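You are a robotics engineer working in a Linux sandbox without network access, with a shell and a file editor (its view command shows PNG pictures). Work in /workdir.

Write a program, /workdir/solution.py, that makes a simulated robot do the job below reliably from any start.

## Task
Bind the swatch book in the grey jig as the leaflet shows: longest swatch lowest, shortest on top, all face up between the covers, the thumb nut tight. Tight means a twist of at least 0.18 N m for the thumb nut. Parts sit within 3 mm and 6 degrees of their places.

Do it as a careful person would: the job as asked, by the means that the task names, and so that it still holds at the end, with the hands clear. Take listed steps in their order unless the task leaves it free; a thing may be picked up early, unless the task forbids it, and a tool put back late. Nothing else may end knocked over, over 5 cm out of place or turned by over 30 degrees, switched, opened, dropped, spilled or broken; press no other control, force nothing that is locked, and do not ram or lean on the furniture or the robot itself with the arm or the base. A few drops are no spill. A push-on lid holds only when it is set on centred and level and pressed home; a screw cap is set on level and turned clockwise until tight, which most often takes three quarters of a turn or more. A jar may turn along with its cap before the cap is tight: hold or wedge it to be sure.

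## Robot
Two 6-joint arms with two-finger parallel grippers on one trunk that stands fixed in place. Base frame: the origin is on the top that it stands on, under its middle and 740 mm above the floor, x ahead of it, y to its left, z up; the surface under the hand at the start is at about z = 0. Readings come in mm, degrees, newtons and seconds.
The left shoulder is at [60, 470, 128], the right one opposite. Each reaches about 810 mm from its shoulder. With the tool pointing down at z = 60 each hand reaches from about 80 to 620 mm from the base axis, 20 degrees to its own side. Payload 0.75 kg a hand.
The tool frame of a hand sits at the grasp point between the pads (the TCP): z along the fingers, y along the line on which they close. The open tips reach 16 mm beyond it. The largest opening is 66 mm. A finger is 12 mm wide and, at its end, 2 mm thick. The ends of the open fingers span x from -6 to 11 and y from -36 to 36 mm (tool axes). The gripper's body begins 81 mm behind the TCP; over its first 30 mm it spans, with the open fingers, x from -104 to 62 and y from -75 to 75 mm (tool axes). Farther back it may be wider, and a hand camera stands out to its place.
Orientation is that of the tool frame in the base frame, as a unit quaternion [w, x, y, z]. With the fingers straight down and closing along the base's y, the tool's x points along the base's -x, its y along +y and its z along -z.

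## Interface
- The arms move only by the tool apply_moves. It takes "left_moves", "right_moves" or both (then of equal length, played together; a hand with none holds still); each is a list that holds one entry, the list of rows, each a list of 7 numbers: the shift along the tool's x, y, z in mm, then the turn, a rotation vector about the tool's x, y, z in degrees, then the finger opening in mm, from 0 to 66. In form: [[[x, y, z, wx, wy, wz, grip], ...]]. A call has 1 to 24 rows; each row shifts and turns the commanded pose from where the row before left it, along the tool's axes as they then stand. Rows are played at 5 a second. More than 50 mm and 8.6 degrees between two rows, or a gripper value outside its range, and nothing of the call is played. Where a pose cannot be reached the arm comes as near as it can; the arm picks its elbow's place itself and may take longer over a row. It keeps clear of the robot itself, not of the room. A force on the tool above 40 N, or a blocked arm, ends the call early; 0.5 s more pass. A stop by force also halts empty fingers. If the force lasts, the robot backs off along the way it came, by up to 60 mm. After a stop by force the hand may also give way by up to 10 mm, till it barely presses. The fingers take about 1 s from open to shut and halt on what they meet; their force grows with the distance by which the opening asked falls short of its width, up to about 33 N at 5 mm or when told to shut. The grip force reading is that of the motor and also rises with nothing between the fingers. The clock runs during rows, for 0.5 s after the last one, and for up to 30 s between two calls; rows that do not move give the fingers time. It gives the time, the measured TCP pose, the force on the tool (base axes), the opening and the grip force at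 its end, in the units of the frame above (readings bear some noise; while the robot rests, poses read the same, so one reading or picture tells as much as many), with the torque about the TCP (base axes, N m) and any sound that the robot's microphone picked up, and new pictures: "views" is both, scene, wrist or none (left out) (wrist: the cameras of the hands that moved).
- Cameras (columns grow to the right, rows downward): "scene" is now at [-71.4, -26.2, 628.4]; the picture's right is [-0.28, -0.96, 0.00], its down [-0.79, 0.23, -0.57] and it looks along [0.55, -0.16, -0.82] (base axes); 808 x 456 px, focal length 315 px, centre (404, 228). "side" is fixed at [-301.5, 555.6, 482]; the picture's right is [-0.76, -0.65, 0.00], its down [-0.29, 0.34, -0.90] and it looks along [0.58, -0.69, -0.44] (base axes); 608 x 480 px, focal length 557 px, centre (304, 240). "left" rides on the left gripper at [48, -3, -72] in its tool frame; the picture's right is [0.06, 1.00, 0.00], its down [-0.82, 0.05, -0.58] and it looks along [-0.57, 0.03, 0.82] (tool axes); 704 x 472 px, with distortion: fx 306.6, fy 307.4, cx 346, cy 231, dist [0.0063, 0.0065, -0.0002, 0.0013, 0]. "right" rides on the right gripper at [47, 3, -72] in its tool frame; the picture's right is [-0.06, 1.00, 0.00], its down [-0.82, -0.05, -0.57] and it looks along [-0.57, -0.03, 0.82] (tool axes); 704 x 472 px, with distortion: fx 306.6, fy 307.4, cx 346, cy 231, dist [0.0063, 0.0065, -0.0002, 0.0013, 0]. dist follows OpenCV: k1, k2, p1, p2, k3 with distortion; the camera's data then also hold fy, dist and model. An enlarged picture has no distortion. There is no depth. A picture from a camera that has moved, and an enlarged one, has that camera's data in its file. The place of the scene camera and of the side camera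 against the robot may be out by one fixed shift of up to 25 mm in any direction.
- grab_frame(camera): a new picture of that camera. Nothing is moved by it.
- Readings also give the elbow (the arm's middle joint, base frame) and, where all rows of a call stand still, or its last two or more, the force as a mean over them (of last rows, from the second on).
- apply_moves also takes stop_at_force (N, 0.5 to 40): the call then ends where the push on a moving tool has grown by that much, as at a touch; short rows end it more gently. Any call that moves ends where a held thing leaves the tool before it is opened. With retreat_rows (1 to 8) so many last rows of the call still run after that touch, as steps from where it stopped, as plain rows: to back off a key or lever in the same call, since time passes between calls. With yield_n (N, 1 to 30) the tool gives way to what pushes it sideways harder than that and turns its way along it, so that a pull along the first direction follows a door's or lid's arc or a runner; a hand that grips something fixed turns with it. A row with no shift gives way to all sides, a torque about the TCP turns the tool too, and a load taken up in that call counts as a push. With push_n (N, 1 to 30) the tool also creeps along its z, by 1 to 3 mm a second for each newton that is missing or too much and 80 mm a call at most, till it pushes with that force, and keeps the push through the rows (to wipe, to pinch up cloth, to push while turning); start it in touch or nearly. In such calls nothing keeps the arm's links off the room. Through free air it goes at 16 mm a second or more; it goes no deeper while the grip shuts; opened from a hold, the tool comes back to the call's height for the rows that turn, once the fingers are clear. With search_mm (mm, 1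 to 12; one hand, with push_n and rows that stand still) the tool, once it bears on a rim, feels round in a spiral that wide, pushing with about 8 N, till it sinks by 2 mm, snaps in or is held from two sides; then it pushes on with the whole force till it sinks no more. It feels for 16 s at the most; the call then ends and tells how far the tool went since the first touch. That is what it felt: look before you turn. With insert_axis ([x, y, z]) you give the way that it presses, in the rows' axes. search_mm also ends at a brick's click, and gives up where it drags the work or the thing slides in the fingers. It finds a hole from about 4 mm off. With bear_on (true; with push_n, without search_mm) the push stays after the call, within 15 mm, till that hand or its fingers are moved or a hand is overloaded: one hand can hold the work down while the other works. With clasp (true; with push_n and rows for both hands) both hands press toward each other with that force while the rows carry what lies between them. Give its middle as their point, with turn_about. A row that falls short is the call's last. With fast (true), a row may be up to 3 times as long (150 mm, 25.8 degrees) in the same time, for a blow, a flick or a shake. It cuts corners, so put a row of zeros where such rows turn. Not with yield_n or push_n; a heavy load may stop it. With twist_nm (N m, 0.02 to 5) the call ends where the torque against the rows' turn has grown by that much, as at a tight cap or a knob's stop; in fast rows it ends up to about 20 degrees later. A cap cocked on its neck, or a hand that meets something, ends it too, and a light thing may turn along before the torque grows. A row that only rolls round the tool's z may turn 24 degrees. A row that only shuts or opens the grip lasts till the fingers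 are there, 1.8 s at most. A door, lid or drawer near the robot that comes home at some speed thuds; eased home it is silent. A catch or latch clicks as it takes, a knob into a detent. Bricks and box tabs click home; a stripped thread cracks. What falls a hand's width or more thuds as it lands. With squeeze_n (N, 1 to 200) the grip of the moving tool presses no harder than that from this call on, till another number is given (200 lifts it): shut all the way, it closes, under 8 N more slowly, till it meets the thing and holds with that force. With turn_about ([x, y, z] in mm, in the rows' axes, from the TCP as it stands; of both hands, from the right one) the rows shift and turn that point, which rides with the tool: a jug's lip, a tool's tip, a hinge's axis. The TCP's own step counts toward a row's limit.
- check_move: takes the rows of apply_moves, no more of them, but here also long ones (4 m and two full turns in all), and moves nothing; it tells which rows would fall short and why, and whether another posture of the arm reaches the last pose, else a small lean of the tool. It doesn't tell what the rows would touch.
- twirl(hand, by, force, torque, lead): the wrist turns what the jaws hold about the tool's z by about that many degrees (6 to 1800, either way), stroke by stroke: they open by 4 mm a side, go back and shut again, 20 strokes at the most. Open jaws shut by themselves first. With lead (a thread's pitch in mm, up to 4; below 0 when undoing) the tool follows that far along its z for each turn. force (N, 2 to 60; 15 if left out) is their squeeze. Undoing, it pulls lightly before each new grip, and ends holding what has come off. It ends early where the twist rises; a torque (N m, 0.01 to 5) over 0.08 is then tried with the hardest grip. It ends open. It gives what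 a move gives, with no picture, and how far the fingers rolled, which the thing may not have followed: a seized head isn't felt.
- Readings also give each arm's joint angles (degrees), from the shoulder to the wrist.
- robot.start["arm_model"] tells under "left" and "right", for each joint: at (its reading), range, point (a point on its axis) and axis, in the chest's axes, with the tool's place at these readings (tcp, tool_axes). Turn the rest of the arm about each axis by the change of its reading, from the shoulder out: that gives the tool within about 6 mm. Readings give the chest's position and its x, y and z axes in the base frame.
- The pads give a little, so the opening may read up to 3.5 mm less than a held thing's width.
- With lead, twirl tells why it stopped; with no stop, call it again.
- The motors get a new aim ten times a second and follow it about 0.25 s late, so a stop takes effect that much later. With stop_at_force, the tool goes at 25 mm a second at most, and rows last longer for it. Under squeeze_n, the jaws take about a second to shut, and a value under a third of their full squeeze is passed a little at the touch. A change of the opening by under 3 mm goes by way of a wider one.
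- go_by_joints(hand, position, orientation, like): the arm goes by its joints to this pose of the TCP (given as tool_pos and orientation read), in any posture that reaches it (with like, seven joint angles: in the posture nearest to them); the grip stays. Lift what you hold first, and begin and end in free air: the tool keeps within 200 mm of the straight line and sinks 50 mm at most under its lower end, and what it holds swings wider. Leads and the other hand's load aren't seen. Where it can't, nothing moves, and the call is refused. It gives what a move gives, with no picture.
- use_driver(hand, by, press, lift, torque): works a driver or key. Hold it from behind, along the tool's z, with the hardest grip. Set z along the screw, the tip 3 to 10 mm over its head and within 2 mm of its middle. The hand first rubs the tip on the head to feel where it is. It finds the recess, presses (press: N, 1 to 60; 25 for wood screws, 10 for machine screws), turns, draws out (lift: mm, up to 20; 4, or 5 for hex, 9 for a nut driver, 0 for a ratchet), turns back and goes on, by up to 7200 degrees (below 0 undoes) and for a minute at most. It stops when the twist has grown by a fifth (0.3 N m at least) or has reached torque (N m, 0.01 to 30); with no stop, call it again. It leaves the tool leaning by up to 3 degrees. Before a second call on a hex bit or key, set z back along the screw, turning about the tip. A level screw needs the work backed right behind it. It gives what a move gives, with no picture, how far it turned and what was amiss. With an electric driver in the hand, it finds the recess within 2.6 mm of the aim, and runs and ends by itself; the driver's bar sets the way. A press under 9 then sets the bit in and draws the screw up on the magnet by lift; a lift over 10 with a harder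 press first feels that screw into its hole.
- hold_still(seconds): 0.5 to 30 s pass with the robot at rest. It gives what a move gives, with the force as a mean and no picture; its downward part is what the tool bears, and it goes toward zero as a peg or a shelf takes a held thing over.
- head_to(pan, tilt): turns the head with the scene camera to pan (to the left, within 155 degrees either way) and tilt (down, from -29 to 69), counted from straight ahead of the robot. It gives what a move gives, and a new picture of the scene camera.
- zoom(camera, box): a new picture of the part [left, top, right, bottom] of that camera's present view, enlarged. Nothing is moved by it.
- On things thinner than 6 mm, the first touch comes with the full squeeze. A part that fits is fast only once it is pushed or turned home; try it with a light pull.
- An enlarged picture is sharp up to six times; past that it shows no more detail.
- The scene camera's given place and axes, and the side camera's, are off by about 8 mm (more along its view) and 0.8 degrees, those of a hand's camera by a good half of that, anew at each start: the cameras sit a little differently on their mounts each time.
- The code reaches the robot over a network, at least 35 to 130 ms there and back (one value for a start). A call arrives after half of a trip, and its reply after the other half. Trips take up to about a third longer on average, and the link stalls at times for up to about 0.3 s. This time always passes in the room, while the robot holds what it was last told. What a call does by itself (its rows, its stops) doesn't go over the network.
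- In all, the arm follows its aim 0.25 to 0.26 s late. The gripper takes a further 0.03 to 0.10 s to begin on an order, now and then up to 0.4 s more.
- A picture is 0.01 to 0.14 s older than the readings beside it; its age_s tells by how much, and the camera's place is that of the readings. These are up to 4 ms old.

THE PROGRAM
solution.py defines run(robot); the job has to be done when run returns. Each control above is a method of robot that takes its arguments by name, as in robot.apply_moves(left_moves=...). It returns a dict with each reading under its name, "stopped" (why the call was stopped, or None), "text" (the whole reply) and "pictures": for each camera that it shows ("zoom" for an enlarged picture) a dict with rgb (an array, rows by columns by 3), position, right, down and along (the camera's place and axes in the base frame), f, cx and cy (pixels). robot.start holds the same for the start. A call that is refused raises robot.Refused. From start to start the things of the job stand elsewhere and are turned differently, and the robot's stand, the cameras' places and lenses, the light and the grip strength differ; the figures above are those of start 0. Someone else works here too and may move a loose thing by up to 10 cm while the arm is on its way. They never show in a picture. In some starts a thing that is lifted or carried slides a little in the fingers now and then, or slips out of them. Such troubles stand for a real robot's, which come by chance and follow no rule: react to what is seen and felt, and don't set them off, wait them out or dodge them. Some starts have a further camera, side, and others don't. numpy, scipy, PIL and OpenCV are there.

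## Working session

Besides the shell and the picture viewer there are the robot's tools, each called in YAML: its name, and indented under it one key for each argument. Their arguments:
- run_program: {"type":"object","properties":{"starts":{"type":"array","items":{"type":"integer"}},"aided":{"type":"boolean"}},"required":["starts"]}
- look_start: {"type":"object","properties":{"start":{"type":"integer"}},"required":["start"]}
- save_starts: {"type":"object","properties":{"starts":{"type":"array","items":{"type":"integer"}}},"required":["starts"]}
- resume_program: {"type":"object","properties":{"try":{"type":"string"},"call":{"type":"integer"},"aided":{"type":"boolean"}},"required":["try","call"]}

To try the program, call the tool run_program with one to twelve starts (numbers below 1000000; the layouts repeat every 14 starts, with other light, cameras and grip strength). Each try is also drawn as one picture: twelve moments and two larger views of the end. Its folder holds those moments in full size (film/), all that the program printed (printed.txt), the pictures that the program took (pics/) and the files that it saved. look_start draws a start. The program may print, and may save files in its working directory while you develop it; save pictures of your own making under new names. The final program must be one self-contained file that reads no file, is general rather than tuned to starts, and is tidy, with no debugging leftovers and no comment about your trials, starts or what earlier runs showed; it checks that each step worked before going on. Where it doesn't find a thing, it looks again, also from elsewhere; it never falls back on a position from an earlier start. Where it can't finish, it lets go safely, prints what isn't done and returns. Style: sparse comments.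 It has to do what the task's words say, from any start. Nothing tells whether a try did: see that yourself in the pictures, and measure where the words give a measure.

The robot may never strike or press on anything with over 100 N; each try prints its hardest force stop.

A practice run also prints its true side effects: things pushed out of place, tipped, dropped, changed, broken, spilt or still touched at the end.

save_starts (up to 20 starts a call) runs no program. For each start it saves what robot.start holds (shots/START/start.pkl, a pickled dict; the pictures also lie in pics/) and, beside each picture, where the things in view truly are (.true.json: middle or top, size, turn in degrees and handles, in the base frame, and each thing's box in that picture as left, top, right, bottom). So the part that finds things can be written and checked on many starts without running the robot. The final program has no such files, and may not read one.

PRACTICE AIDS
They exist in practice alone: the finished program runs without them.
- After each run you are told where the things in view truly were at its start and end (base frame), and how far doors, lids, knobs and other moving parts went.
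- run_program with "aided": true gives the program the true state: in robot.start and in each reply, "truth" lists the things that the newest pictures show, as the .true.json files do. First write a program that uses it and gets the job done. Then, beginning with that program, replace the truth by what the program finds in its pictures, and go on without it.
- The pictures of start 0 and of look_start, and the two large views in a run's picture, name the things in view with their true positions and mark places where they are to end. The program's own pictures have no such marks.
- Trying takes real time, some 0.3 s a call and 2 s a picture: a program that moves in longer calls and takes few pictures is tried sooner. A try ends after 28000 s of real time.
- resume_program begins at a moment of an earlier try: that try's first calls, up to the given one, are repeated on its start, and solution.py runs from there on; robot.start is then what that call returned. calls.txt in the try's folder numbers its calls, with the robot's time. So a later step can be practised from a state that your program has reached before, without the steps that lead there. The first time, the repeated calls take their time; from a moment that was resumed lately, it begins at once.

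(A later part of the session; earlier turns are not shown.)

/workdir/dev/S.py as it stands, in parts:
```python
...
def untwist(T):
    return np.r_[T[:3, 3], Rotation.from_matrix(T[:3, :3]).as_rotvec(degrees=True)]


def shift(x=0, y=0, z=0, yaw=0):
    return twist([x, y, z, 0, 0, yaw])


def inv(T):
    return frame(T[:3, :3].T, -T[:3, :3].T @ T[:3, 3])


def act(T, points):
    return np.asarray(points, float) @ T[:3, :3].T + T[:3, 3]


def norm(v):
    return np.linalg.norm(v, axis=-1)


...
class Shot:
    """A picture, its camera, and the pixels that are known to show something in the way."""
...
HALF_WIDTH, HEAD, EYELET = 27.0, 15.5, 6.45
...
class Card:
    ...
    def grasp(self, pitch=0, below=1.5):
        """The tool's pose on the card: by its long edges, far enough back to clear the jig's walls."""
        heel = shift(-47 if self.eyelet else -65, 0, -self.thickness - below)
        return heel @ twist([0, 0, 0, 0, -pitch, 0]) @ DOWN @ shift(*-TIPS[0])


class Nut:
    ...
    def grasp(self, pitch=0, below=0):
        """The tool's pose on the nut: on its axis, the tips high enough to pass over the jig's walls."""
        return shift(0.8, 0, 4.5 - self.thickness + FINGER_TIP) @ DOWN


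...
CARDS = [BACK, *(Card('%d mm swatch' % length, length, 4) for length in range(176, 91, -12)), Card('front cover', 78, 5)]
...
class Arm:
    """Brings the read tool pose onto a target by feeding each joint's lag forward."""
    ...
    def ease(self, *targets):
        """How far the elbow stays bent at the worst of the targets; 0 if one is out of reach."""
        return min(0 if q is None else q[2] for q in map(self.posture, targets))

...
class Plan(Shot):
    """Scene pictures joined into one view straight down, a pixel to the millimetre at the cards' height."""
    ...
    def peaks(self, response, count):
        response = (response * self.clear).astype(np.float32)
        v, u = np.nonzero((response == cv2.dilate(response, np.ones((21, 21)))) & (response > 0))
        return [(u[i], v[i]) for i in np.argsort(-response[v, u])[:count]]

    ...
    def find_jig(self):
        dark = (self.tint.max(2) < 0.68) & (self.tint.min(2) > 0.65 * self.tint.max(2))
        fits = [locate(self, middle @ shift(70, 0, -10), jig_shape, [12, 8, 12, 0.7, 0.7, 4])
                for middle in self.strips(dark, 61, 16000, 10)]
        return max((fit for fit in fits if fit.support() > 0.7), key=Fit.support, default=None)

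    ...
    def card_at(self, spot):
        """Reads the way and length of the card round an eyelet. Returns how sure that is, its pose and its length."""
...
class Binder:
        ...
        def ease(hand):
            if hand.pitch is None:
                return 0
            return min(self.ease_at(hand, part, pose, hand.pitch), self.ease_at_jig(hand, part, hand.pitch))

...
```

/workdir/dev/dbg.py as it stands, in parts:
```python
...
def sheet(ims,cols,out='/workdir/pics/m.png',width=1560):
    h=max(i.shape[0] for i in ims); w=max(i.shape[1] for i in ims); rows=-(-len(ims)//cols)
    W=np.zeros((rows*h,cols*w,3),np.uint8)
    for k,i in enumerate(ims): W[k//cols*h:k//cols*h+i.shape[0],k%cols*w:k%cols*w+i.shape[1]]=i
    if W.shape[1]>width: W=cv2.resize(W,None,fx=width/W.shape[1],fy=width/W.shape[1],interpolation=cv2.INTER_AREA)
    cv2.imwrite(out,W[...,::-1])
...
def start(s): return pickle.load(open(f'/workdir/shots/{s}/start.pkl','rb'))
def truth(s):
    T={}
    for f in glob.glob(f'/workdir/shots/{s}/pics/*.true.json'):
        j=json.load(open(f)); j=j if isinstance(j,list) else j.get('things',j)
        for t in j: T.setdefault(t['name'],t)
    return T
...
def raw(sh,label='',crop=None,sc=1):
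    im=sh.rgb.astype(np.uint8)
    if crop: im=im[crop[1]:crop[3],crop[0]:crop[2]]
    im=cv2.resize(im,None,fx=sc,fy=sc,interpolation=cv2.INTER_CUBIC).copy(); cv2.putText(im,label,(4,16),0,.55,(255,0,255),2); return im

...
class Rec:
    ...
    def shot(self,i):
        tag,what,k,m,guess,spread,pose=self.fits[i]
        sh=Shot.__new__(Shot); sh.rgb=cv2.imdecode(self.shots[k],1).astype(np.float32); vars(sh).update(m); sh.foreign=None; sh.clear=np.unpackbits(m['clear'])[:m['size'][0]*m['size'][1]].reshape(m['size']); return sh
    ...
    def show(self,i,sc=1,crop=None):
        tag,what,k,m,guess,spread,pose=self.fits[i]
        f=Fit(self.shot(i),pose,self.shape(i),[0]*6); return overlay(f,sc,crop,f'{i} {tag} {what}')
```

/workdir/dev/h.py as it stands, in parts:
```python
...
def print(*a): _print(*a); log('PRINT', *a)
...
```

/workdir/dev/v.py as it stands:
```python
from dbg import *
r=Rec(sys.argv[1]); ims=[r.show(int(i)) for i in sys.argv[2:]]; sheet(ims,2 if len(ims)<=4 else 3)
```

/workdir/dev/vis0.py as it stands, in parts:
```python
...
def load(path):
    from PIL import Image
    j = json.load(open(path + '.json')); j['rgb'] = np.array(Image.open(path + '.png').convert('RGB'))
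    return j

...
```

```bash
cd /workdir/runs; awk '/^screw/{c++} c>=1' 028_start7/log.txt | grep -v "^take_hold" | cut -c1-200 | head -42; grep -E "^(screw|square_up|add)" 028_start{0,1,7}/log.txt | grep -E "nut|screw|square|front" | head -20;  grep "IN JIG" 028_start7/log.txt 028_start1/log.txt| cut -c1-140
```

```text
screw ['right'] call 543 t 748
  #158 screw/take_hold thumb nut [ 323.5  -52.4   86.1    0.     0.  -148.5] d [-0.1  0.   0.1 -0.   0.  -0.2] sup [0.86, 0.81]
    sink screw/take_hold True 0.6,-1.1,5.2 0.8,-0.9,0.7 rot [ 0.2 -0.  -0.1] F [2.1, 2.9, 1.6] elbow 73
   NUT [-2.9 -0.3 85.2] in tool [ 2.6 -1.8  6.1] w 24.8 ff 33.2
  #159 screw/take_hold thumb nut [ 323.8  -51.1   84.9    0.     0.  -156.6] d [ 0.  -0.   0.  -0.   0.  -0.3] sup [0.9, 0.93]
    sink screw/take_hold True 0.7,-3.3,0.7 1.7,-1.5,-0.0 -0.7,-1.2,-0.0 -0.1,-0.5,0.1 rot [0.7 0.9 0.4] F [-2.6, -4.8, -1.0] elbow 72
   NUT [-2.7  1.  84.1] in tool [ 0.4 -0.4  5.3] w 24.9 ff 32.8
  #160 screw/take_hold thumb nut [ 324.3  -50.5   84.3    0.    -0.  -147.2] d [-0.1 -0.   0.2 -0.   0.   0. ] sup [0.93, 0.92]
    sink screw/take_hold True -0.8,0.5,0.5 rot [1.  0.7 0.4] F [0.7, -0.1, 1.3] elbow 72
   NUT [-2.1  1.6 83.4] in tool [ 1.4 -1.1  5.3] w 24.9 ff 33.2
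  #161 screw/take_hold thumb nut [ 324.8  -51.4   83.8   -0.    -0.  -156.5] d [-0.  -0.   0.1 -0.  -0.   0.2] sup [0.88, 0.88]
    sink screw/take_hold True -1.6,0.6,1.1 2.8,0.2,0.8 1.1,0.3,0.1 rot [1.1 0.5 0.4] F [1.6, 1.9, 1.2] elbow 73
   NUT [-1.7  0.7 82.9] in tool [ 1.  -0.2  5.2] w 24.9 ff 33.1
  #162 screw/take_hold thumb nut [ 320.4  -50.2   83.2    0.    -0.  -144.9] d [-0.  -0.   0.  -0.  -0.   0.4] sup [0.91, 0.91]
    sink screw/take_hold True 0.7,-0.6,-0.0 rot [0.6 1.1 0.6] F [2.6, 3.0, -0.3] elbow 73
   NUT [-6.1  1.9 82.3] in tool [-0.  -2.8  5. ] w 24.7 ff 32.5
  #163 screw/take_hold thumb nut [ 320.4  -50.6   83.3   -0.    -0.  -152.9] d [ 0.   0.   0.  -0.  -0.  -0.4] sup [0.93, 0.9]
    sink screw/take_hold True 0.3,-0.2,-0.1 rot [0.6 1.1 0.6] F [-1.4, -0.3, 0.7] elbow 73
   NUT [-6.   1.5 82.5] in tool [ 0.8 -2.3  4.8] w 24.5 ff 32.9
  #164 screw/take_hold thumb nut [ 318.8  -49.7   83.4    0.    -0.  -141.6] d [-0.1 -0.   0.1  0.  -0.   0.2] sup [0.88, 0.91]
    sink screw/take_hold True 1.5,0.1,0.1 2.4,-1.2,0.1 0.6,-0.2,-0.0 rot [1.  1.6 0.1] F [0.6, 2.3, 0.7] elbow 73
   NUT [-7.7  2.4 82.6] in tool [ 1.  -1.1  5.4] w 24.4 ff 33.6
  STOPPED apply_moves stopped in row 19 (right hand): the torque grew by the amount asked; the commanded pose is now the measured one
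  #165 screw/take_hold thumb nut [317.5 -48.8  83.3   0.    0.  172.8] d [ 0.   0.  -0.   0.  -0.   0.3] sup [0.94, 0.93]
    sink screw/take_hold True -0.3,-1.2,5.0 0.3,1.2,4.5 0.3,0.7,3.2 0.1,0.0,-0.1 rot [-0.  -0.1 -0.2] F [0.9, 1.3, 1.7] elbow 73
   NUT [-8.9  3.3 82.5] in tool [ 0.4 -1.3  4.9] w 24.7 ff 32.9
  STOPPED apply_moves stopped in row 3 (right hand): the torque grew by the amount asked; the commanded pose is now the measured one
  #166 screw/take_hold thumb nut [ 318.5  -49.9   83.6   -0.     0.  -173.3] d [-0.   0.   0.   0.  -0.   0.2] sup [0.97, 0.96]
    sink screw/take_hold True -0.5,-0.2,-0.4 rot [-0.5 -0.2  0.2] F [-0.1, -0.5, 0.3] elbow 73
   NUT [-8.   2.2 82.7] in tool [ 0.4 -0.4  4.4] w 24.7 ff 32.7
  STOPPED apply_moves stopped in row 3 (right hand): the torque grew by the amount asked; the commanded pose is now the measured one
  #167 screw/take_hold thumb nut [ 317.8  -49.    83.3    0.    -0.  -179.3] d [-0.1  0.   0.2  0.  -0.   0.1] sup [0.95, 0.98]
    sink screw/take_hold True -1.6,0.3,-0.2 0.7,-0.5,-0.3 rot [-0.2 -0.3  0.6] F [0.2, -0.1, -0.6] elbow 73
   NUT [-8.6  3.1 82.4] in tool [-0.8 -1.2  4.9] w 24.3 ff 32.8
  STOPPED apply_moves stopped in row 3 (right hand): the torque grew by the amount asked; the commanded pose is now the measured one
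  #168 screw/take_hold thumb nut [ 317.7  -49.9   83.3    0.     0.  -177. ] d [-0.1  0.   0.1  0.  -0.   0.2] sup [0.94, 0.95]
    sink screw/take_hold True 1.6,-1.1,-0.2 2.2,-0.6,-0.4 0.3,0.5,-0.1 rot [-0.   0.3  0.2] F [0.0, -0.7, 0.2] elbow 72
   NUT [-8.7  2.2 82.5] in tool [ 1.4 -0.9  5.1] w 24.3 ff 33.0
  STOPPED apply_moves stopped in row 3 (right hand): the torque grew by the amount asked; the commanded pose is now the measured one
  #169 screw/take_hold thumb nut [ 318.7  -49.4   83.5   -0.     0.  -179.6] d [ 0.   0.  -0.   0.  -0.  -0.3] sup [0.93, 0.95]
    sink screw/take_hold True -1.7,1.4,-0.3 0.2,-0.4,-0.9 rot [-0.1 -0.2  0.3] F [2.1, 3.1, 0.4] elbow 73
   NUT [-7.8  2.7 82.6] in tool [ 0.3 -0.9  4.2] w 24.4 ff 33.0
028_start0/log.txt:add ['front cover'] call 814 t 1050
028_start0/log.txt:square_up [] call 924 t 1175
028_start0/log.txt:add ['thumb nut'] call 958 t 1214
028_start0/log.txt:screw ['right'] call 986 t 1267
028_start0/log.txt:square_up [] call 1039 t 1394
028_start1/log.txt:add ['front cover'] call 411 t 547
028_start1/log.txt:square_up [] call 449 t 599
028_start1/log.txt:add ['thumb nut'] call 562 t 732
028_start1/log.txt:screw ['right'] call 593 t 774
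028_start1/log.txt:square_up [] call 664 t 928
028_start1/log.txt:square_up [] call 753 t 1052
028_start1/log.txt:square_up [] call 841 t 1169
028_start7/log.txt:add ['front cover'] call 389 t 541
028_start7/log.txt:square_up [] call 453 t 620
028_start7/log.txt:add ['thumb nut'] call 515 t 694
028_start7/log.txt:screw ['right'] call 543 t 748
028_start7/log.txt:screw ['right'] call 705 t 994
028_start7/log.txt:screw ['right'] call 871 t 1190
028_start7/log.txt:screw ['right'] call 1024 t 1376
028_start7/log.txt:screw ['right'] call 1175 t 1556
028_start7/log.txt:   IN JIG [ 0.9 -0.7 26.   0.1 -0.   0.4] want z 25.0 post [ 2.4 -0.7]
028_start7/log.txt:   IN JIG [-0.7  0.1 30.3 -0.1 -0.1 -0.6] want z 29.17 post [ 2.4 -0.7]
028_start7/log.txt:   IN JIG [-0.5  0.2 33.9 -0.   0.2 -0.9] want z 33.34 post [0.7 0.8]
028_start7/log.txt:   IN JIG [-0.2 -0.3 38.1 -0.1  0.3  0.3] want z 37.510000000000005 post [ 0.6 -0.3]
028_start7/log.txt:   IN JIG [ 0.3 -0.2 43.   0.  -0.2 -0. ] want z 41.68000000000001 post [ 0.4 -0.1]
028_start7/log.txt:   IN JIG [-0.1 -0.4 46.7 -0.1  0.1  0.4] want z 45.85000000000001 post [ 0.9 -0.4]
028_start7/log.txt:   IN JIG [-0.3 -0.8 51.2  0.2 -0.1  0.2] want z 50.02000000000001 post [ 0.4 -0.7]
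028_start7/log.txt:   IN JIG [-0.9 -0.8 55.1  0.1 -0.1 -0.2] want z 54.19000000000001 post [ 0.4 -0.8]
028_start7/log.txt:   IN JIG [ 0.1 -0.6 59.2 -0.  -0.   0.1] want z 58.360000000000014 post [ 1.2 -0.4]
028_start7/log.txt:   IN JIG [-1.1  0.2 64.4  0.1 -0.2  0.4] want z 63.530000000000015 post [ 0.3 -0.5]
028_start1/log.txt:   IN JIG [ 1.  -0.9 25.7  0.  -0.5  0.1] want z 25.0 post [0. 0.]
028_start1/log.txt:   IN JIG [ 0.8  0.  29.7  0.1 -0.2 -0.4] want z 29.17 post [ 0.2 -0.6]
028_start1/log.txt:   IN JIG [-0.7 -0.2 33.4  0.   0.5 -2. ] want z 33.34 post [ 0.2 -0.6]
028_start1/log.txt:   IN JIG [-0.1  0.4 38.3  0.  -0.3  0.2] want z 37.510000000000005 post [ 0.2 -0.6]
028_start1/log.txt:   IN JIG [-0.2 -0.3 42.3  0.2 -0.1  0.1] want z 41.68000000000001 post [0.4 0.1]
028_start1/log.txt:   IN JIG [ 0.4 -0.2 46.5  0.1 -0.1  0.4] want z 45.85000000000001 post [-0.3  0.2]
028_start1/log.txt:   IN JIG [ 0.4 -0.  50.6 -0.1 -0.1 -0. ] want z 50.02000000000001 post [ 0.1 -0.1]
028_start1/log.txt:   IN JIG [ 0.5  0.8 54.6  0.  -0.1  0.1] want z 54.19000000000001 post [0.3 0. ]
028_start1/log.txt:   IN JIG [ 0.4 -0.5 59.   0.  -0.2  0. ] want z 58.360000000000014 post [ 0.3 -0.2]
028_start1/log.txt:   IN JIG [-0.1  0.4 63.7 -0.1 -0.2  0. ] want z 63.530000000000015 post [ 0.4 -0.5]
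```

```bash
cd /workdir/dev; python3 v.py 028_start7 155 158 161 162 164 166
```

```text
(no output)
```

View /workdir/pics/m.png

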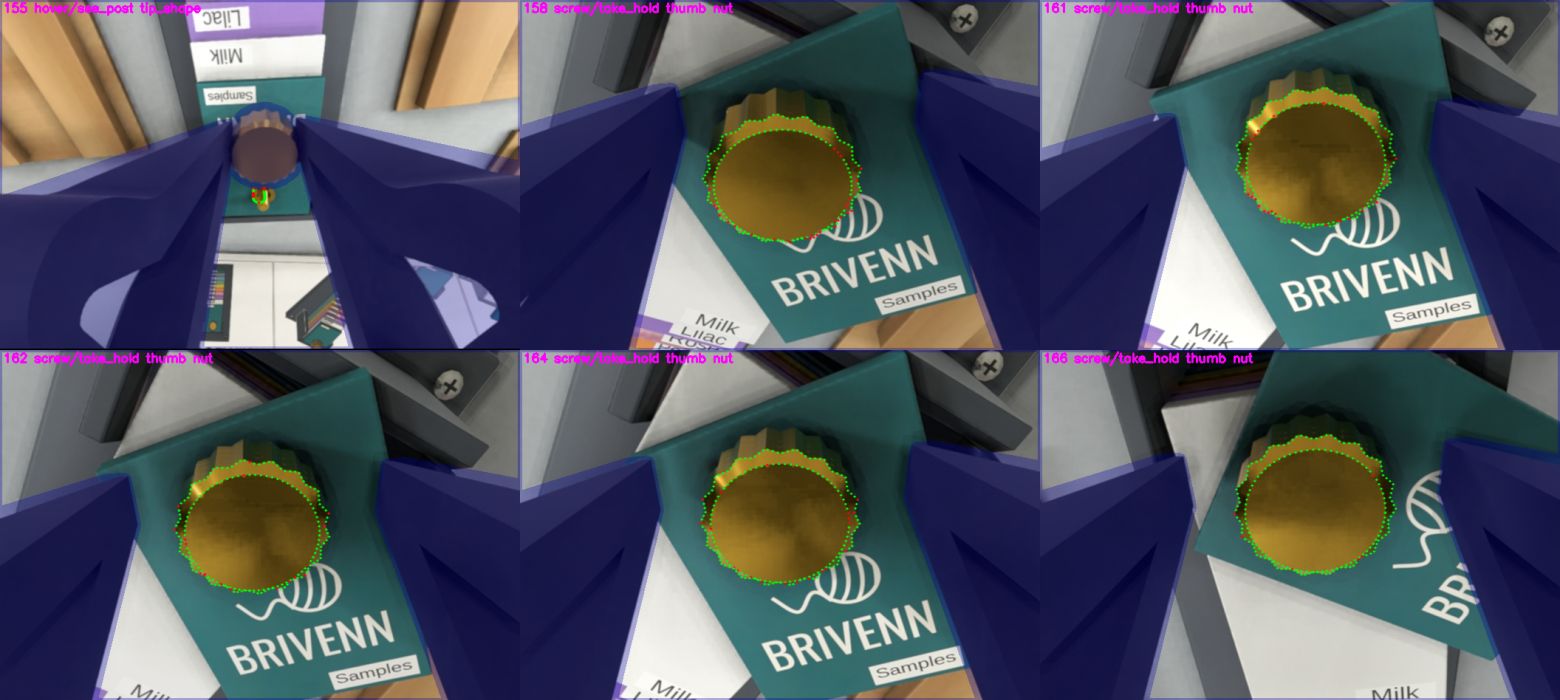

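```bash
cd /workdir/dev; sed -n '540,548p' ../runs/028_start7/calls.txt | cut -c1-250; cat > t22.py <<'E'
from dbg import *
r=Rec('028_start7')
sheet([raw(r.shot(i),str(i)) for i in (152,156,157,158)],2)
J,S=pickle.load(open('/workdir/runs/028_start7/more.pkl','rb'))
E
python3 t22.py; awk '/^hover/{c++} c>=10' ../runs/028_start7/log.txt | head -12 | cut -c1-250
```

```text
540 730.6 s apply_moves
541 748.4 s apply_moves
542 748.5 s grab_frame
543 748.7 s zoom
544 752.5 s apply_moves
545 754.7 s apply_moves
546 758.0 s apply_moves
547 758.1 s zoom
548 760.1 s apply_moves
hover ['right'] call 528 t 716
  #153 line_up/see_held thumb nut [283.5 -51.4  94.7   0.    0.1  -4.8] d [-0.1  0.   0.1  0.   0.  -0.2] sup [0.9, 1.0]
  #154 update_jig/fit_jig jig_shape [326.4 -52.1   0.9  -0.    0.    0. ] d [-1.1  0.5 -0.3 -0.   0.   0. ] sup [1.0, 1.0]
  #155 hover/see_post tip_shape [320.7 -55.   75.9  -0.    0.    0. ] d [-5.9 -2.7 -0.  -0.   0.  -0. ] sup [0.72]
  #156 hover/see_held thumb nut [325.6 -53.7 109.5  -0.3   0.   -4.4] d [-0.1  0.   0.2  0.   0.  -0.4] sup [0.97, 0.88]
    sink thread/hover True -1.2,-1.2,14.6 1.3,0.4,9.5 1.6,0.5,4.6 0.5,0.1,1.5 -0.7,1.5,0.3 -0.5,-0.2,-0.7 rot [-0.2  0.3 -0.1] F [1.0, 1.5, 1.5] elbow 70
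  #157 thread/see_held thumb nut [326.2 -52.5  86.   -0.1   0.5  -0.1] d [-0.1  0.   0.2  0.  -0.  -0.1] sup [0.98, 0.93]
screw ['right'] call 543 t 748
take_hold ['right'] call 544 t 752
  #158 screw/take_hold thumb nut [ 323.5  -52.4   86.1    0.     0.  -148.5] d [-0.1  0.   0.1 -0.   0.  -0.2] sup [0.86, 0.81]
    sink screw/take_hold True 0.6,-1.1,5.2 0.8,-0.9,0.7 rot [ 0.2 -0.  -0.1] F [2.1, 2.9, 1.6] elbow 73
   NUT [-2.9 -0.3 85.2] in tool [ 2.6 -1.8  6.1] w 24.8 ff 33.2
```

View /workdir/pics/m.png

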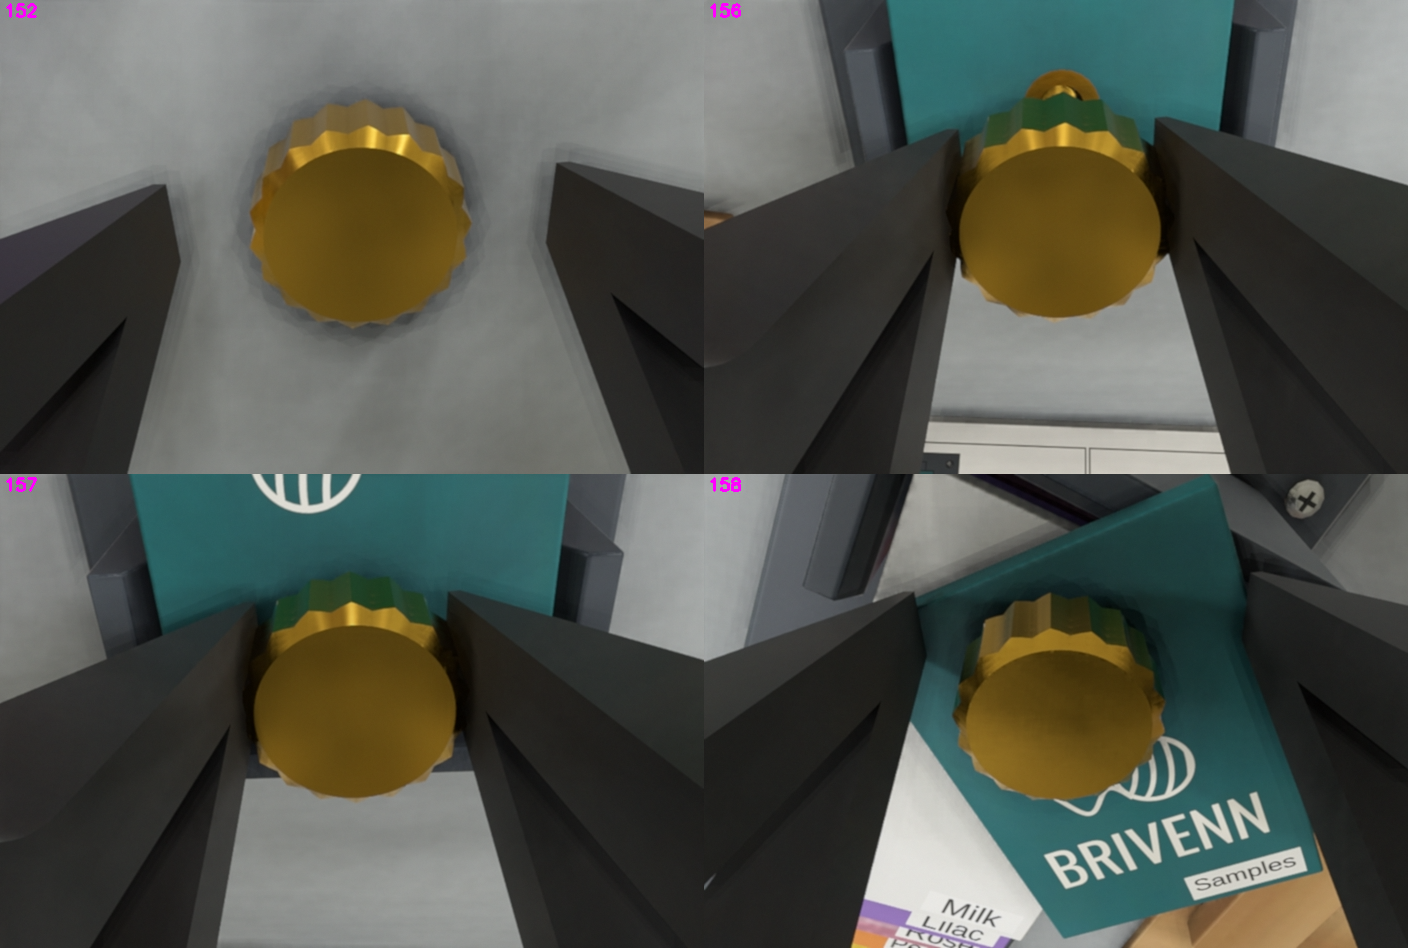

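```bash
cd /workdir/dev; cat > t22.py <<'E'
from dbg import *
for run,ids in (('028_start7',range(156,168)),('028_start0',range(277,288))):
    r=Rec(run)
    J,S=pickle.load(open(f'/workdir/runs/{run}/more.pkl','rb'))
    st=pickle.loads(S[max(S)]); h=st[1][1]
    for i in ids:
        T=r.fits[i][3]['pose']@inv(h['mount'])
        print(i, r.fits[i][0], 'tool in jig',(inv(h['jig'])@T)[:3,3],'tips z',act(inv(h['jig'])@T,[[0,23,15.7],[0,-23,15.7]])[:,2],'nut in tool',(inv(T)@r.fits[i][6])[:3,3])
E
python3 t22.py
```

```text
156 hover/see_held tool in jig [ -1.14  -1.48 111.55] tips z [95.75 95.95] nut in tool [-0.3  -0.12  2.91]
157 thread/see_held tool in jig [-0.87 -0.28 87.31] tips z [71.61 71.62] nut in tool [-0.62 -0.17  2.15]
158 screw/take_hold tool in jig [ 1.8  -1.53 83.13] tips z [67.37 67.5 ] nut in tool [-3.5  -3.44 -2.05]
159 screw/take_hold tool in jig [-2.6  -2.72 89.94] tips z [74.24 74.23] nut in tool [ 1.89 -3.22  5.86]
160 screw/take_hold tool in jig [-3.5   1.47 89.09] tips z [72.9  73.89] nut in tool [1.24 0.77 5.65]
161 screw/take_hold tool in jig [-3.76  0.71 89.17] tips z [72.98 73.98] nut in tool [1.83 1.22 6.26]
162 screw/take_hold tool in jig [-5.87  0.77 87.52] tips z [71.38 72.26] nut in tool [ 0.44 -0.98  5.2 ]
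163 screw/take_hold tool in jig [-6.22  0.72 87.52] tips z [71.4  72.25] nut in tool [ 0.58 -0.46  5.06]
164 screw/take_hold tool in jig [-6.74  2.01 87.92] tips z [71.75 72.69] nut in tool [-0.55 -0.73  5.37]
165 screw/take_hold tool in jig [-8.23  1.91 88.01] tips z [72.1  72.53] nut in tool [-0.63 -1.32  5.57]
166 screw/take_hold tool in jig [-9.34  2.11 87.55] tips z [72.06 71.63] nut in tool [ 1.34 -0.21  4.81]
167 screw/take_hold tool in jig [-11.03   3.55  87.44] tips z [71.9  71.59] nut in tool [2.39 0.33 5.02]
277 hover/see_held tool in jig [  0.2   -0.48 111.72] tips z [96.26 95.78] nut in tool [ 0.55 -0.    5.4 ]
278 thread/see_held tool in jig [-1.62  0.41 91.24] tips z [75.4  75.68] nut in tool [ 0.37 -0.01  5.49]
279 screw/take_hold tool in jig [-1.81  0.97 91.12] tips z [75.48 75.36] nut in tool [-0.14  2.14  6.26]
280 screw/take_hold tool in jig [-2.17 -2.3  89.28] tips z [73.87 73.31] nut in tool [ 1.14 -0.49  5.28]
281 screw/take_hold tool in jig [-1.54 -1.21 88.87] tips z [73.37 72.97] nut in tool [0.37 0.37 5.81]
282 screw/take_hold tool in jig [-3.16 -2.13 88.52] tips z [73.08 72.57] nut in tool [ 2.43 -0.04  5.51]
283 screw/take_hold tool in jig [-0.11 -1.29 89.22] tips z [73.82 73.22] nut in tool [-1.13 -0.34  7.04]
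284 screw/take_hold tool in jig [-3.67 -2.28 85.63] tips z [70.22 69.65] nut in tool [ 1.35 -0.72  4.4 ]
285 screw/take_hold tool in jig [-4.28 -1.37 84.74] tips z [69.29 68.81] nut in tool [ 0.94 -0.46  4.53]
286 screw/take_hold tool in jig [-3.44 -0.28 84.13] tips z [68.83 68.03] nut in tool [-0.01  0.86  4.41]
287 screw/take_hold tool in jig [-3.59 -1.56 84.17] tips z [69.06 67.9 ] nut in tool [-0.87 -0.32  4.48]
```

```bash
cd /workdir/runs; awk '/^add/{c++} c>=1' 028_start2/log.txt | cut -c1-250 | head -32; echo; awk '/^add/{c++} c>=1' 028_start10/log.txt | cut -c1-250 | head -40
```

```text
add ['back cover'] call 21 t 51
way_for ['back cover'] call 21 t 51
   way left (True,)
  #19 add/fetch back cover [463.8 360.1  16.5  23.1  23.6  94.6] d [-26.   24.6 -13.2   2.1   3.    6.4] sup [0.95, 0.94, 0.0]
seize ['left', 'back cover'] call 25 t 68
  #20 fetch/seize back cover [472.7 363.6  26.3  21.3  23.4  93.4] d [ 2.7 -3.3 13.1 -1.1  0.7 -1.5] sup [1.0, 0.94, 0.0]
    sink fetch/seize True -0.0,-0.9,6.8 0.4,0.6,3.2 0.5,0.5,2.7 0.1,-0.3,-1.3 rot [-0.1  0.2  0.1] F [-3.4, 1.2, 2.2] elbow 55
  #21 fetch/seize back cover [473.  362.8  26.   21.3  23.5  93.4] d [-0.9 -0.4 -0.2  0.   0.1 -0. ] sup [1.0, 0.89, 0.0]
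    sink fetch/seize False 3.5,2.4,7.5 3.0,-0.7,7.1 1.0,-0.4,5.3 1.1,-0.2,5.2 1.2,-0.2,5.1 rot [-0.9  1.2 -0.1] F [-0.6, 0.5, 5.1] elbow 56
  #22 line_up/see_held back cover [375.7  70.8 102.5   1.4  -2.9   5.8] d [-1.4  1.1  2.8  1.  -3.2 -0.2] sup [0.99, 0.89, 0.0]
  #23 line_up/see_held back cover [378.2  70.4 101.9   0.2  -0.1   6.3] d [-0.1  0.   0.   0.  -0.   0. ] sup [0.99, 0.89, 0.0]
    sink add/put_in True 0.0,1.1,23.8 0.3,-0.1,16.2 1.0,-0.8,8.3 -0.2,-0.4,4.1 0.5,1.1,0.6 0.4,1.5,-0.4 0.3,-0.3,-2.9 rot [-0.2  0.2  0.2] F [1.9, -2.4, 1.1] elbow 70
lower ['left'] call 49 t 101
    sink settle/lower False 0.3,-0.3,46.1 -1.0,0.9,37.9 1.3,-2.0,33.2 1.0,-1.9,26.4 1.0,-2.1,26.3 rot [-0.6 -0.1 -0.1] F [-2.6, 2.3, 0.8] elbow 72
  #24 lower/see_held back cover [378.   67.1  68.8   0.5 -13.7   5.2] d [ -1.4  -0.5  13.3   0.4 -13.8  -0.7] sup [1.0, 0.89, 0.0]
    mv settle/lower miss [ 0.2  0.4 -0.1] F [-5.2, 6.3, -1.3] w 52.8 part [-0.5  0.5 69.6 -0.   0.2  0.1]
    sink settle/lower False 1.1,0.6,43.6 1.9,-0.4,37.9 0.7,-0.1,31.2 0.7,-0.5,30.7 0.5,-0.8,30.6 rot [-1.   0.8 -0. ] F [0.3, -0.7, 5.1] elbow 64
  #25 lower/see_held back cover [376.6  69.1  74.   -0.4 -14.4   6. ] d [ -1.7   0.1  14.6  -0.2 -15.2  -0.1] sup [0.99, 0.72, 0.0]
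    mv settle/lower miss [ 1.7 -0.2 -0.8] F [-5.1, 6.6, -2.0] w 52.8 part [ 0.  -0.6 74.4 -0.1 -0.1 -0.1]
    sink settle/lower False 0.1,-0.6,48.4 0.4,-0.6,43.4 -0.5,0.2,34.5 -1.0,0.0,33.8 -1.0,-0.4,33.7 rot [-0.2  0.4 -0.3] F [-1.9, 1.4, 2.0] elbow 52
  #26 lower/see_held back cover [377.8  69.5  76.1   0.4 -14.1   5.8] d [ -0.9  -0.   14.   -0.1 -14.5  -0. ] sup [0.95, 0.33, 0.0]
  #27 lower/see_held back cover [365.6  68.2  73.1   1.  -14.1   5.9] d [-13.1  -0.1  10.9   0.5 -14.5   0. ] sup [0.95, 0.39, 0.0]
TROUBLE in lower the back cover is not where it was
PRINT Trying again: the back cover is not where it was
recover [] call 66 t 118
inspect ['left', 'back cover'] call 68 t 123
  #28 see_jig/fit_jig jig_shape [378.8  71.8   2.8   0.1  -0.    6. ] d [ 0.2  2.4 -0.2  0.1 -0.   0. ] sup [1.0, 0.98]
  #29 settle/inspect back cover [379.6  70.8  31.6   0.   -1.2  10.6] d [ 0.7 -0.9  3.8 -0.  -1.2  4.6] sup [0.27, 0.11, 0.0]
TROUBLE in inspect the back cover is not where it was
PRINT Trying again: the back cover is not where it was
recover [] call 71 t 127
inspect ['left', 'back cover'] call 72 t 129

add ['back cover'] call 18 t 48
way_for ['back cover'] call 18 t 48
   way left (True,)
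  #18 add/fetch back cover [452.2 224.7  22.2   2.2   0.   92.7] d [-0.1  6.3  5.6 -4.2 -0.5 -0.8] sup [1.0, 0.94, 0.95]
seize ['left', 'back cover'] call 22 t 65
  #19 fetch/seize back cover [456.9 222.4  20.8  -0.6  -0.5  92.1] d [-0.  -2.2  2.1 -0.7  0.1 -0.6] sup [1.0, 0.89, 0.0]
    sink fetch/seize True 0.0,0.1,7.0 0.0,0.1,3.6 -0.1,0.5,-0.3 rot [-0.1 -0.4 -0.1] F [0.4, -1.1, 2.1] elbow 56
  #20 fetch/seize back cover [456.7 222.4  21.2  -0.2   0.2  92.1] d [-0.  -0.2  0.3 -0.   0.2 -0.1] sup [0.98, 0.89, 0.0]
    sink fetch/seize True -0.8,-1.7,9.0 0.7,1.3,4.7 -0.7,0.8,-0.1 -0.2,0.7,-1.2 rot [ 0.4 -0.1  0.1] F [1.5, -0.5, 1.0] elbow 56
  STOPPED apply_moves stopped in row 6 (left hand): the held thing left the tool; the commanded pose is now the measured one
    mv rise/goto miss [ 0.  -0.2 -0.6] F [-2.9, 1.6, -0.2] w 0.1 part [ 83.1 273.8  95.9  -0.1   0.3  91.8]
PRINT Trying again: the left hand met something: stopped in row 6 (left hand): the held thing left the tool; the commanded pose is now the measured one
recover [] call 33 t 80
survey [] call 34 t 82
way_for ['back cover'] call 42 t 91
   way left (True,)
  #23 add/fetch back cover [465.6  70.8  20.2  -2.4   2.1 -87.1] d [ 1.5 -2.7  3.8  2.6  0.4  0.1] sup [1.0, 0.94, 0.76]
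seize ['left', 'back cover'] call 46 t 108
  #24 fetch/seize back cover [465.   70.9  16.9   0.5  -0.6 -87.4] d [ 0.1 -5.7 -3.   0.7 -0.1 -0.3] sup [1.0, 0.89, 0.0]
    sink fetch/seize True 0.2,-0.2,8.2 -0.6,-0.1,4.1 -1.2,-0.1,0.7 rot [ 0.3  0.2 -0.4] F [-1.6, 2.1, 1.3] elbow 81
  #25 fetch/seize back cover [463.9  71.5  17.7   0.1  -0.4 -87.5] d [-0.6 -0.6  0.8  0.3 -0.2 -0.1] sup [1.0, 0.94, 0.0]
    sink fetch/seize True 1.0,-1.2,9.3 -0.6,-0.2,6.3 -1.4,0.3,2.3 -1.5,0.2,-0.6 0.6,0.1,-0.8 rot [ 0.6  0.  -0.1] F [-0.8, 0.5, 1.0] elbow 82
  #26 line_up/see_held back cover [370.3 -50.2  99.7  -2.5  -0.2   1.4] d [-4.2  2.1  0.7 -2.7  0.1  0.8] sup [1.0, 0.44, 0.0]
  #27 line_up/see_held back cover [369.5 -50.1  99.8  -3.   -0.2   1.4] d [-5.   2.2  0.8 -3.3  0.1  0.8] sup [1.0, 0.39, 0.0]
PRINT Trying again: the back cover is not where it was
recover [] call 64 t 134
set_aside ['left'] call 64 t 134
  #28 set_aside/see_held back cover [372.5 -50.5 100.1  -1.5  -0.2   1.4] d [-2.1  1.9  0.7 -1.7  0.1  0.8] sup [1.0, 0.5, 0.0]
  #29 set_aside/see_held back cover [369.8 -50.3 100.3  -3.3  -0.2   1.4] d [-4.8  2.2  0.8 -3.4  0.1  0.8] sup [1.0, 0.44, 0.0]
TROUBLE in set_aside the back cover is not where it was
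TROUBLE in recover the back cover is not where it was
TROUBLE in add the back cover is not where it was
PRINT Not done: the back cover is not where it was. Still to be fitted: back cover, 176 mm swatch, 164 mm swatch, 152 mm swatch, 140 mm swatch, 128 mm swatch, 116 mm swatch, 104 mm swatch, 92 mm swatch, front cover, thumb nut.
END real 182 calls 67
```

```bash
cd /workdir/runs; awk '/^add ..front/{c++} c>=1' 028_start9/log.txt | cut -c1-200 | head -32
```

```text
add ['front cover'] call 433 t 577
way_for ['front cover'] call 433 t 577
   way left (False,)
  #138 add/fetch front cover [457.  -31.4  20.5  -0.1  -0.2 -79.1] d [-2.5  0.9 -0.7  0.1 -0.2  0.9] sup [1.0, 1.0, 0.7, 1.0]
seize ['left', 'front cover'] call 435 t 583
TROUBLE in seize the left hand cannot reach there
PRINT Trying again: the left hand cannot reach there
recover [] call 435 t 583
survey [] call 435 t 583
way_for ['front cover'] call 442 t 591
   way left (True,)
  #139 add/fetch front cover [ 449.7  632.9   21.3    0.    -0.5 -177.7] d [ 0.8 -0.   0.1  0.3 -0.  -1.7] sup [0.0, 0.17, 0.0, 0.0]
PRINT Trying again: the front cover is not where it was
recover [] call 447 t 609
survey [] call 447 t 609
way_for ['front cover'] call 456 t 624
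   way left (False,)
  #140 add/fetch front cover [456.7 -31.2  20.2   0.1   0.  -79. ] d [-2.6  1.6 -0.9  0.   0.1  1. ] sup [1.0, 1.0, 0.8, 1.0]
seize ['left', 'front cover'] call 459 t 634
TROUBLE in seize the left hand cannot reach there
PRINT Trying again: the left hand cannot reach there
recover [] call 459 t 634
survey [] call 459 t 634
way_for ['front cover'] call 465 t 640
   way left (False,)
  #141 add/fetch front cover [456.4 -31.1  20.4   0.1   0.1 -79. ] d [-2.9  0.4 -0.7  0.   0.2  1. ] sup [1.0, 1.0, 0.85, 1.0]
seize ['left', 'front cover'] call 467 t 648
TROUBLE in seize the left hand cannot reach there
PRINT Trying again: the left hand cannot reach there
recover [] call 467 t 648
survey [] call 467 t 648
way_for ['front cover'] call 474 t 656
```

```bash
cd /workdir/dev; nproc; cat > t22.py <<'E'
from dbg import *
r=Rec('028_start10')
sheet([r.show(21,2,(380,100,740,340)),r.show(23),r.show(25),r.show(26)],2)
for i in (16,17,21,22): print(i,r.fits[i][0],untwist(r.fits[i][6]))
E
python3 t22.py
```

```text
2
16 whereabouts/find_back_cover [471.75  79.09  17.64  -4.09   4.74 -86.72]
17 whereabouts/find_back_cover [463.4  233.9   18.91   5.07   3.81  93.49]
21 whereabouts/find_back_cover [473.39  80.95  18.93  -4.8    3.75 -87.09]
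22 whereabouts/find_back_cover [467.13 236.32  15.72   4.6    3.54  94.07]
```

View /workdir/pics/m.png

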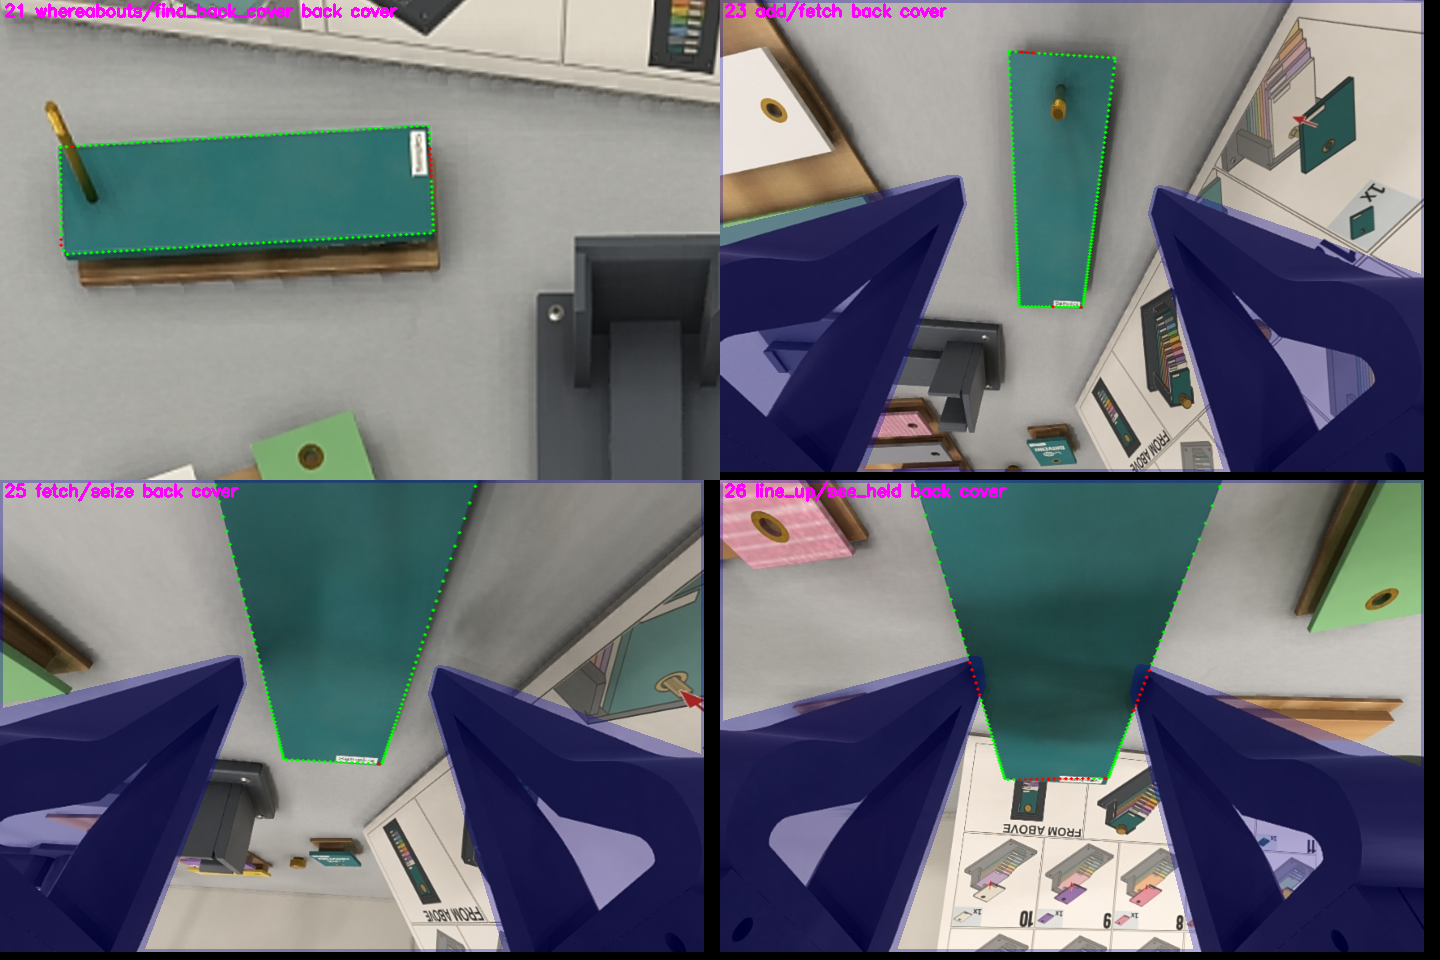

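```bash
cd /workdir/dev; cat > t23.py <<'E'
from dbg import *
def plan_of(run,k0):
    d=f'/workdir/runs/{run}/pics/'
    shots=[]
    for f in k0:
        j=json.load(open(d+f+'.json')); j['rgb']=cv2.imread(d+f+'.png')[...,::-1]; shots.append(Shot(j))
    return shots
def surveys(run):
    fs=sorted(os.path.basename(f)[:-4] for f in glob.glob(f'/workdir/runs/{run}/pics/*.png'))
    fs.sort(key=lambda f:int(f.split('_')[0]))
    return [fs[i+1:i+5] for i,f in enumerate(fs) if f.endswith('scene') and not f.startswith('000')]
if __name__=='__main__':
  for run in sys.argv[1:]:
    T=truth(int(run.split('start')[1]))
    lift=None
    for k in surveys(run)[:3]:
        shots=plan_of(run,k)
        if lift is None: lift=-Plan(shots).find_jig().pose[2,3]
        for s in shots: s.pose[2,3]+=lift
        p=Plan(shots)
        def around(image, inner, outer):
            radius = np.hypot(*np.mgrid[-13:14, -13:14]); kernel = ((radius >= inner) & (radius <= outer)).astype(np.float32)
            return cv2.filter2D(image, -1, kernel / kernel.sum())
        rim = around(p.tint, 9, 12); un = np.sqrt(np.abs(around(p.tint ** 2, 9, 12) - rim ** 2).sum(2))
        resp = norm(around(p.tint, 0, 6.5) - rim) / (un + 0.15)
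        good,bad=[],[]
        for u in p.peaks(resp,24):
            m,pose,L=p.card_at(u); mid=act(pose,[HEAD-L/2,0,0])
            t=[t for t in T.values() if ('swatch' in t['name'] or 'front' in t['name']) and norm(mid[:2]-t['centre'][:2])<25]
            if t: good.append('%.1f/%.1f(%+.0f)'%(m,resp[u[1],u[0]],L-t[0]['size'][1]))
            elif m>3: bad.append('%.1f/%.1f L%.0f@%.0f,%.0f'%(m,resp[u[1],u[0]],L,*pose[:2,3]))
        print(run,k[0],' '.join(good),'| BAD',' '.join(bad))
E
python3 t23.py 027_start3 027_start5 027_start6 027_start8 028_start0 028_start1 028_start2 028_start7 028_start9 028_start10
```

```text
027_start3 011_zoom 14.7/8.2(-0) 10.3/5.3(+2) 10.8/5.0(+1) 10.5/5.0(+1) 8.7/4.9(+1) 8.6/4.4(+1) 9.7/4.4(+2) 8.8/3.6(+1) 9.7/2.8(+2) 2.6/2.6(-10) 3.0/1.6(-3) 1.8/1.4(-3) | BAD 4.2/1.3 L194@454,78
027_start5 007_zoom 15.5/7.9(+1) 11.5/5.2(-2) 11.5/5.2(-2) 9.2/5.1(+2) 8.8/4.8(-2) 7.8/4.6(-2) 7.6/4.5(+1) 8.1/3.8(+1) 8.6/2.7(+2) 3.0/2.2(-10) 2.3/1.5(+2) 1.4/1.3(-8) | BAD 3.0/1.4 L87@568,11 3.5/1.3 L68@614,136 3.3/1.2 L72@642,-253 4.4/1.1 L188@452,172
027_start6 007_zoom 14.5/10.1(+1) 11.9/5.9(+1) 12.9/5.8(-2) 12.4/5.3(-2) 13.3/5.0(+1) 8.7/4.8(-2) 7.4/4.3(+1) 6.9/3.7(+2) 9.8/2.9(+2) 2.8/2.6(-10) 2.5/1.6(-2) 1.8/1.6(-3) | BAD 4.3/1.4 L178@630,4 3.0/1.3 L196@375,171
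027_start8 011_zoom 13.9/9.6(-0) 12.2/6.0(-0) 9.0/5.5(+2) 11.5/5.0(-0) 8.5/4.9(+2) 7.5/4.5(+2) 7.5/4.2(+1) 8.4/3.6(+1) 9.2/2.6(-10) 2.1/1.6(+2) 1.3/1.4(+3) 1.5/1.1(+14) | BAD 
028_start0 007_zoom 16.0/7.4(-0) 12.6/5.2(+2) 8.7/5.2(-2) 10.6/4.6(+1) 10.2/4.5(+1) 8.2/4.3(+1) 8.7/4.3(+1) 7.7/3.7(+2) 9.3/2.7(+2) 2.2/2.5(-9) 2.5/1.6(-4) 1.6/1.3(+0) | BAD 
028_start1 011_zoom 14.7/9.2(+1) 10.9/5.9(+2) 12.4/5.9(-0) 10.9/5.4(-0) 10.4/5.0(-0) 11.4/4.8(+1) 6.4/4.4(+1) 6.9/3.7(+1) 9.0/2.7(-10) 2.9/2.4(-10) 2.3/1.7(+2) 1.6/1.4(+0) | BAD 3.8/1.4 L195@432,132
028_start2 011_zoom 14.9/9.1(+1) 11.7/5.4(-0) 9.9/5.2(+1) 11.4/4.9(-4) 11.7/4.8(+2) 7.2/4.2(+1) 7.3/3.6(+2) 10.2/2.9(-10) 2.5/2.7(-10) 2.8/1.6(-4) 1.6/1.4(+2) 5.7/1.2(+8) | BAD 7.4/4.4 L118@394,392 3.1/1.4 L183@657,341
028_start7 007_zoom 2.2/1.4(+0) | BAD 15.8/6.7 L93@261,170 11.6/5.2 L153@265,85 10.7/5.0 L102@294,-323 11.9/5.0 L136@298,-407 13.2/4.9 L128@252,342 12.4/4.9 L176@290,-239 7.8/4.3 L114@286,-155 7.7/3.8 L166@257,256 7.5/2.6 L76@367,-197 3.5/1.3 L92@578,262 3.9/1.2 L140@538,-94 3.2/1.1 L192@345,323 3.1/1.1 L198@341,155
028_start9 007_zoom 11.7/9.4(-0) 9.1/5.9(+2) 12.8/5.8(-2) 11.5/5.8(+1) 12.4/5.4(+1) 11.4/5.2(-2) 6.1/4.4(+1) 9.1/3.6(+1) 9.2/2.9(+2) 2.8/2.7(-10) 2.6/1.7(-4) 1.8/1.6(+14) 1.2/1.4(+2) | BAD 4.8/1.3 L196@480,173 5.9/1.1 L189@470,338
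028_start9 482_zoom 9.3/2.9(+0) 2.7/2.7(-10) 2.5/1.7(-4) 1.8/1.6(+14) 1.4/1.4(-2) | BAD 10.4/2.9 L96@402,47 4.1/1.5 L68@515,617 4.2/1.4 L75@448,632 4.1/1.1 L116@368,657
028_start9 497_zoom 9.3/2.8(-2) 2.4/2.7(-10) 2.6/1.6(-4) 1.1/1.5(+2) 2.2/1.4(+14) | BAD 9.1/2.8 L96@403,45
028_start10 007_zoom 14.8/9.6(-0) 12.6/5.9(+1) 9.0/5.6(-2) 8.9/5.0(+1) 11.3/5.0(+1) 9.2/4.8(+1) 7.4/4.6(+1) 7.0/3.7(+1) 9.7/2.6(+3) 2.4/1.7(-2) 2.0/1.4(-3) 0.1/1.2(+16) | BAD 3.3/1.5 L126@645,-40 5.4/1.3 L75@638,-90 3.8/1.2 L194@476,71
028_start10 049_zoom 10.9/9.1(-0) 9.0/5.8(+1) 7.3/5.4(+1) 8.5/5.1(+1) 7.5/4.7(+1) 7.3/4.3(+1) 7.1/4.3(+13) 5.8/3.6(+1) 10.4/2.8(+3) 2.9/2.7(-10) 2.9/1.6(-6) 2.1/1.4(-3) 0.3/1.2(+10) | BAD 3.1/1.3 L76@567,-603 4.9/1.3 L75@638,-91 3.0/1.2 L196@643,-60 3.2/1.2 L68@499,-615
```

```bash
cd /workdir/dev; cat > t24.py <<'E'
from dbg import *
class R: pass
for s in range(14):
    r=R(); r.start=start(s); H=[Arm(r,'left'),Arm(r,'right')]; T=truth(s); out=[]
    for t in T.values():
        if 'swatch' in t['name'] or 'cover' in t['name']:
            part=min(CARDS,key=lambda c:abs(c.length-t['size'][1]))
            pose=shift(*t['centre'][:2],20,t['yaw']+90)@inv(part.middle)
            e=[[h.ease(pose@part.grasp(p),shift(z=80)@pose@part.grasp(p)) for p in (-15,0,10,20,30)] for h in H]
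            if max(e[0][1],e[1][1])<45: out.append('%s L%s R%s'%(t['name'],np.round(e[0]),np.round(e[1])))
    print(s,out)
E
python3 t24.py
```

```text
0 []
1 []
2 ['front cover L[ 0.  0.  0. 36. 57.] R[59. 39.  0.  0.  0.]']
3 []
4 []
5 []
6 ['front cover L[ 0.  0.  0.  0. 45.] R[47.  0.  0.  0.  0.]']
7 []
8 []
9 ['front cover L[ 0.  0. 32. 54. 69.] R[0 0 0 0 0]']
10 []
11 []
12 []
13 []
```

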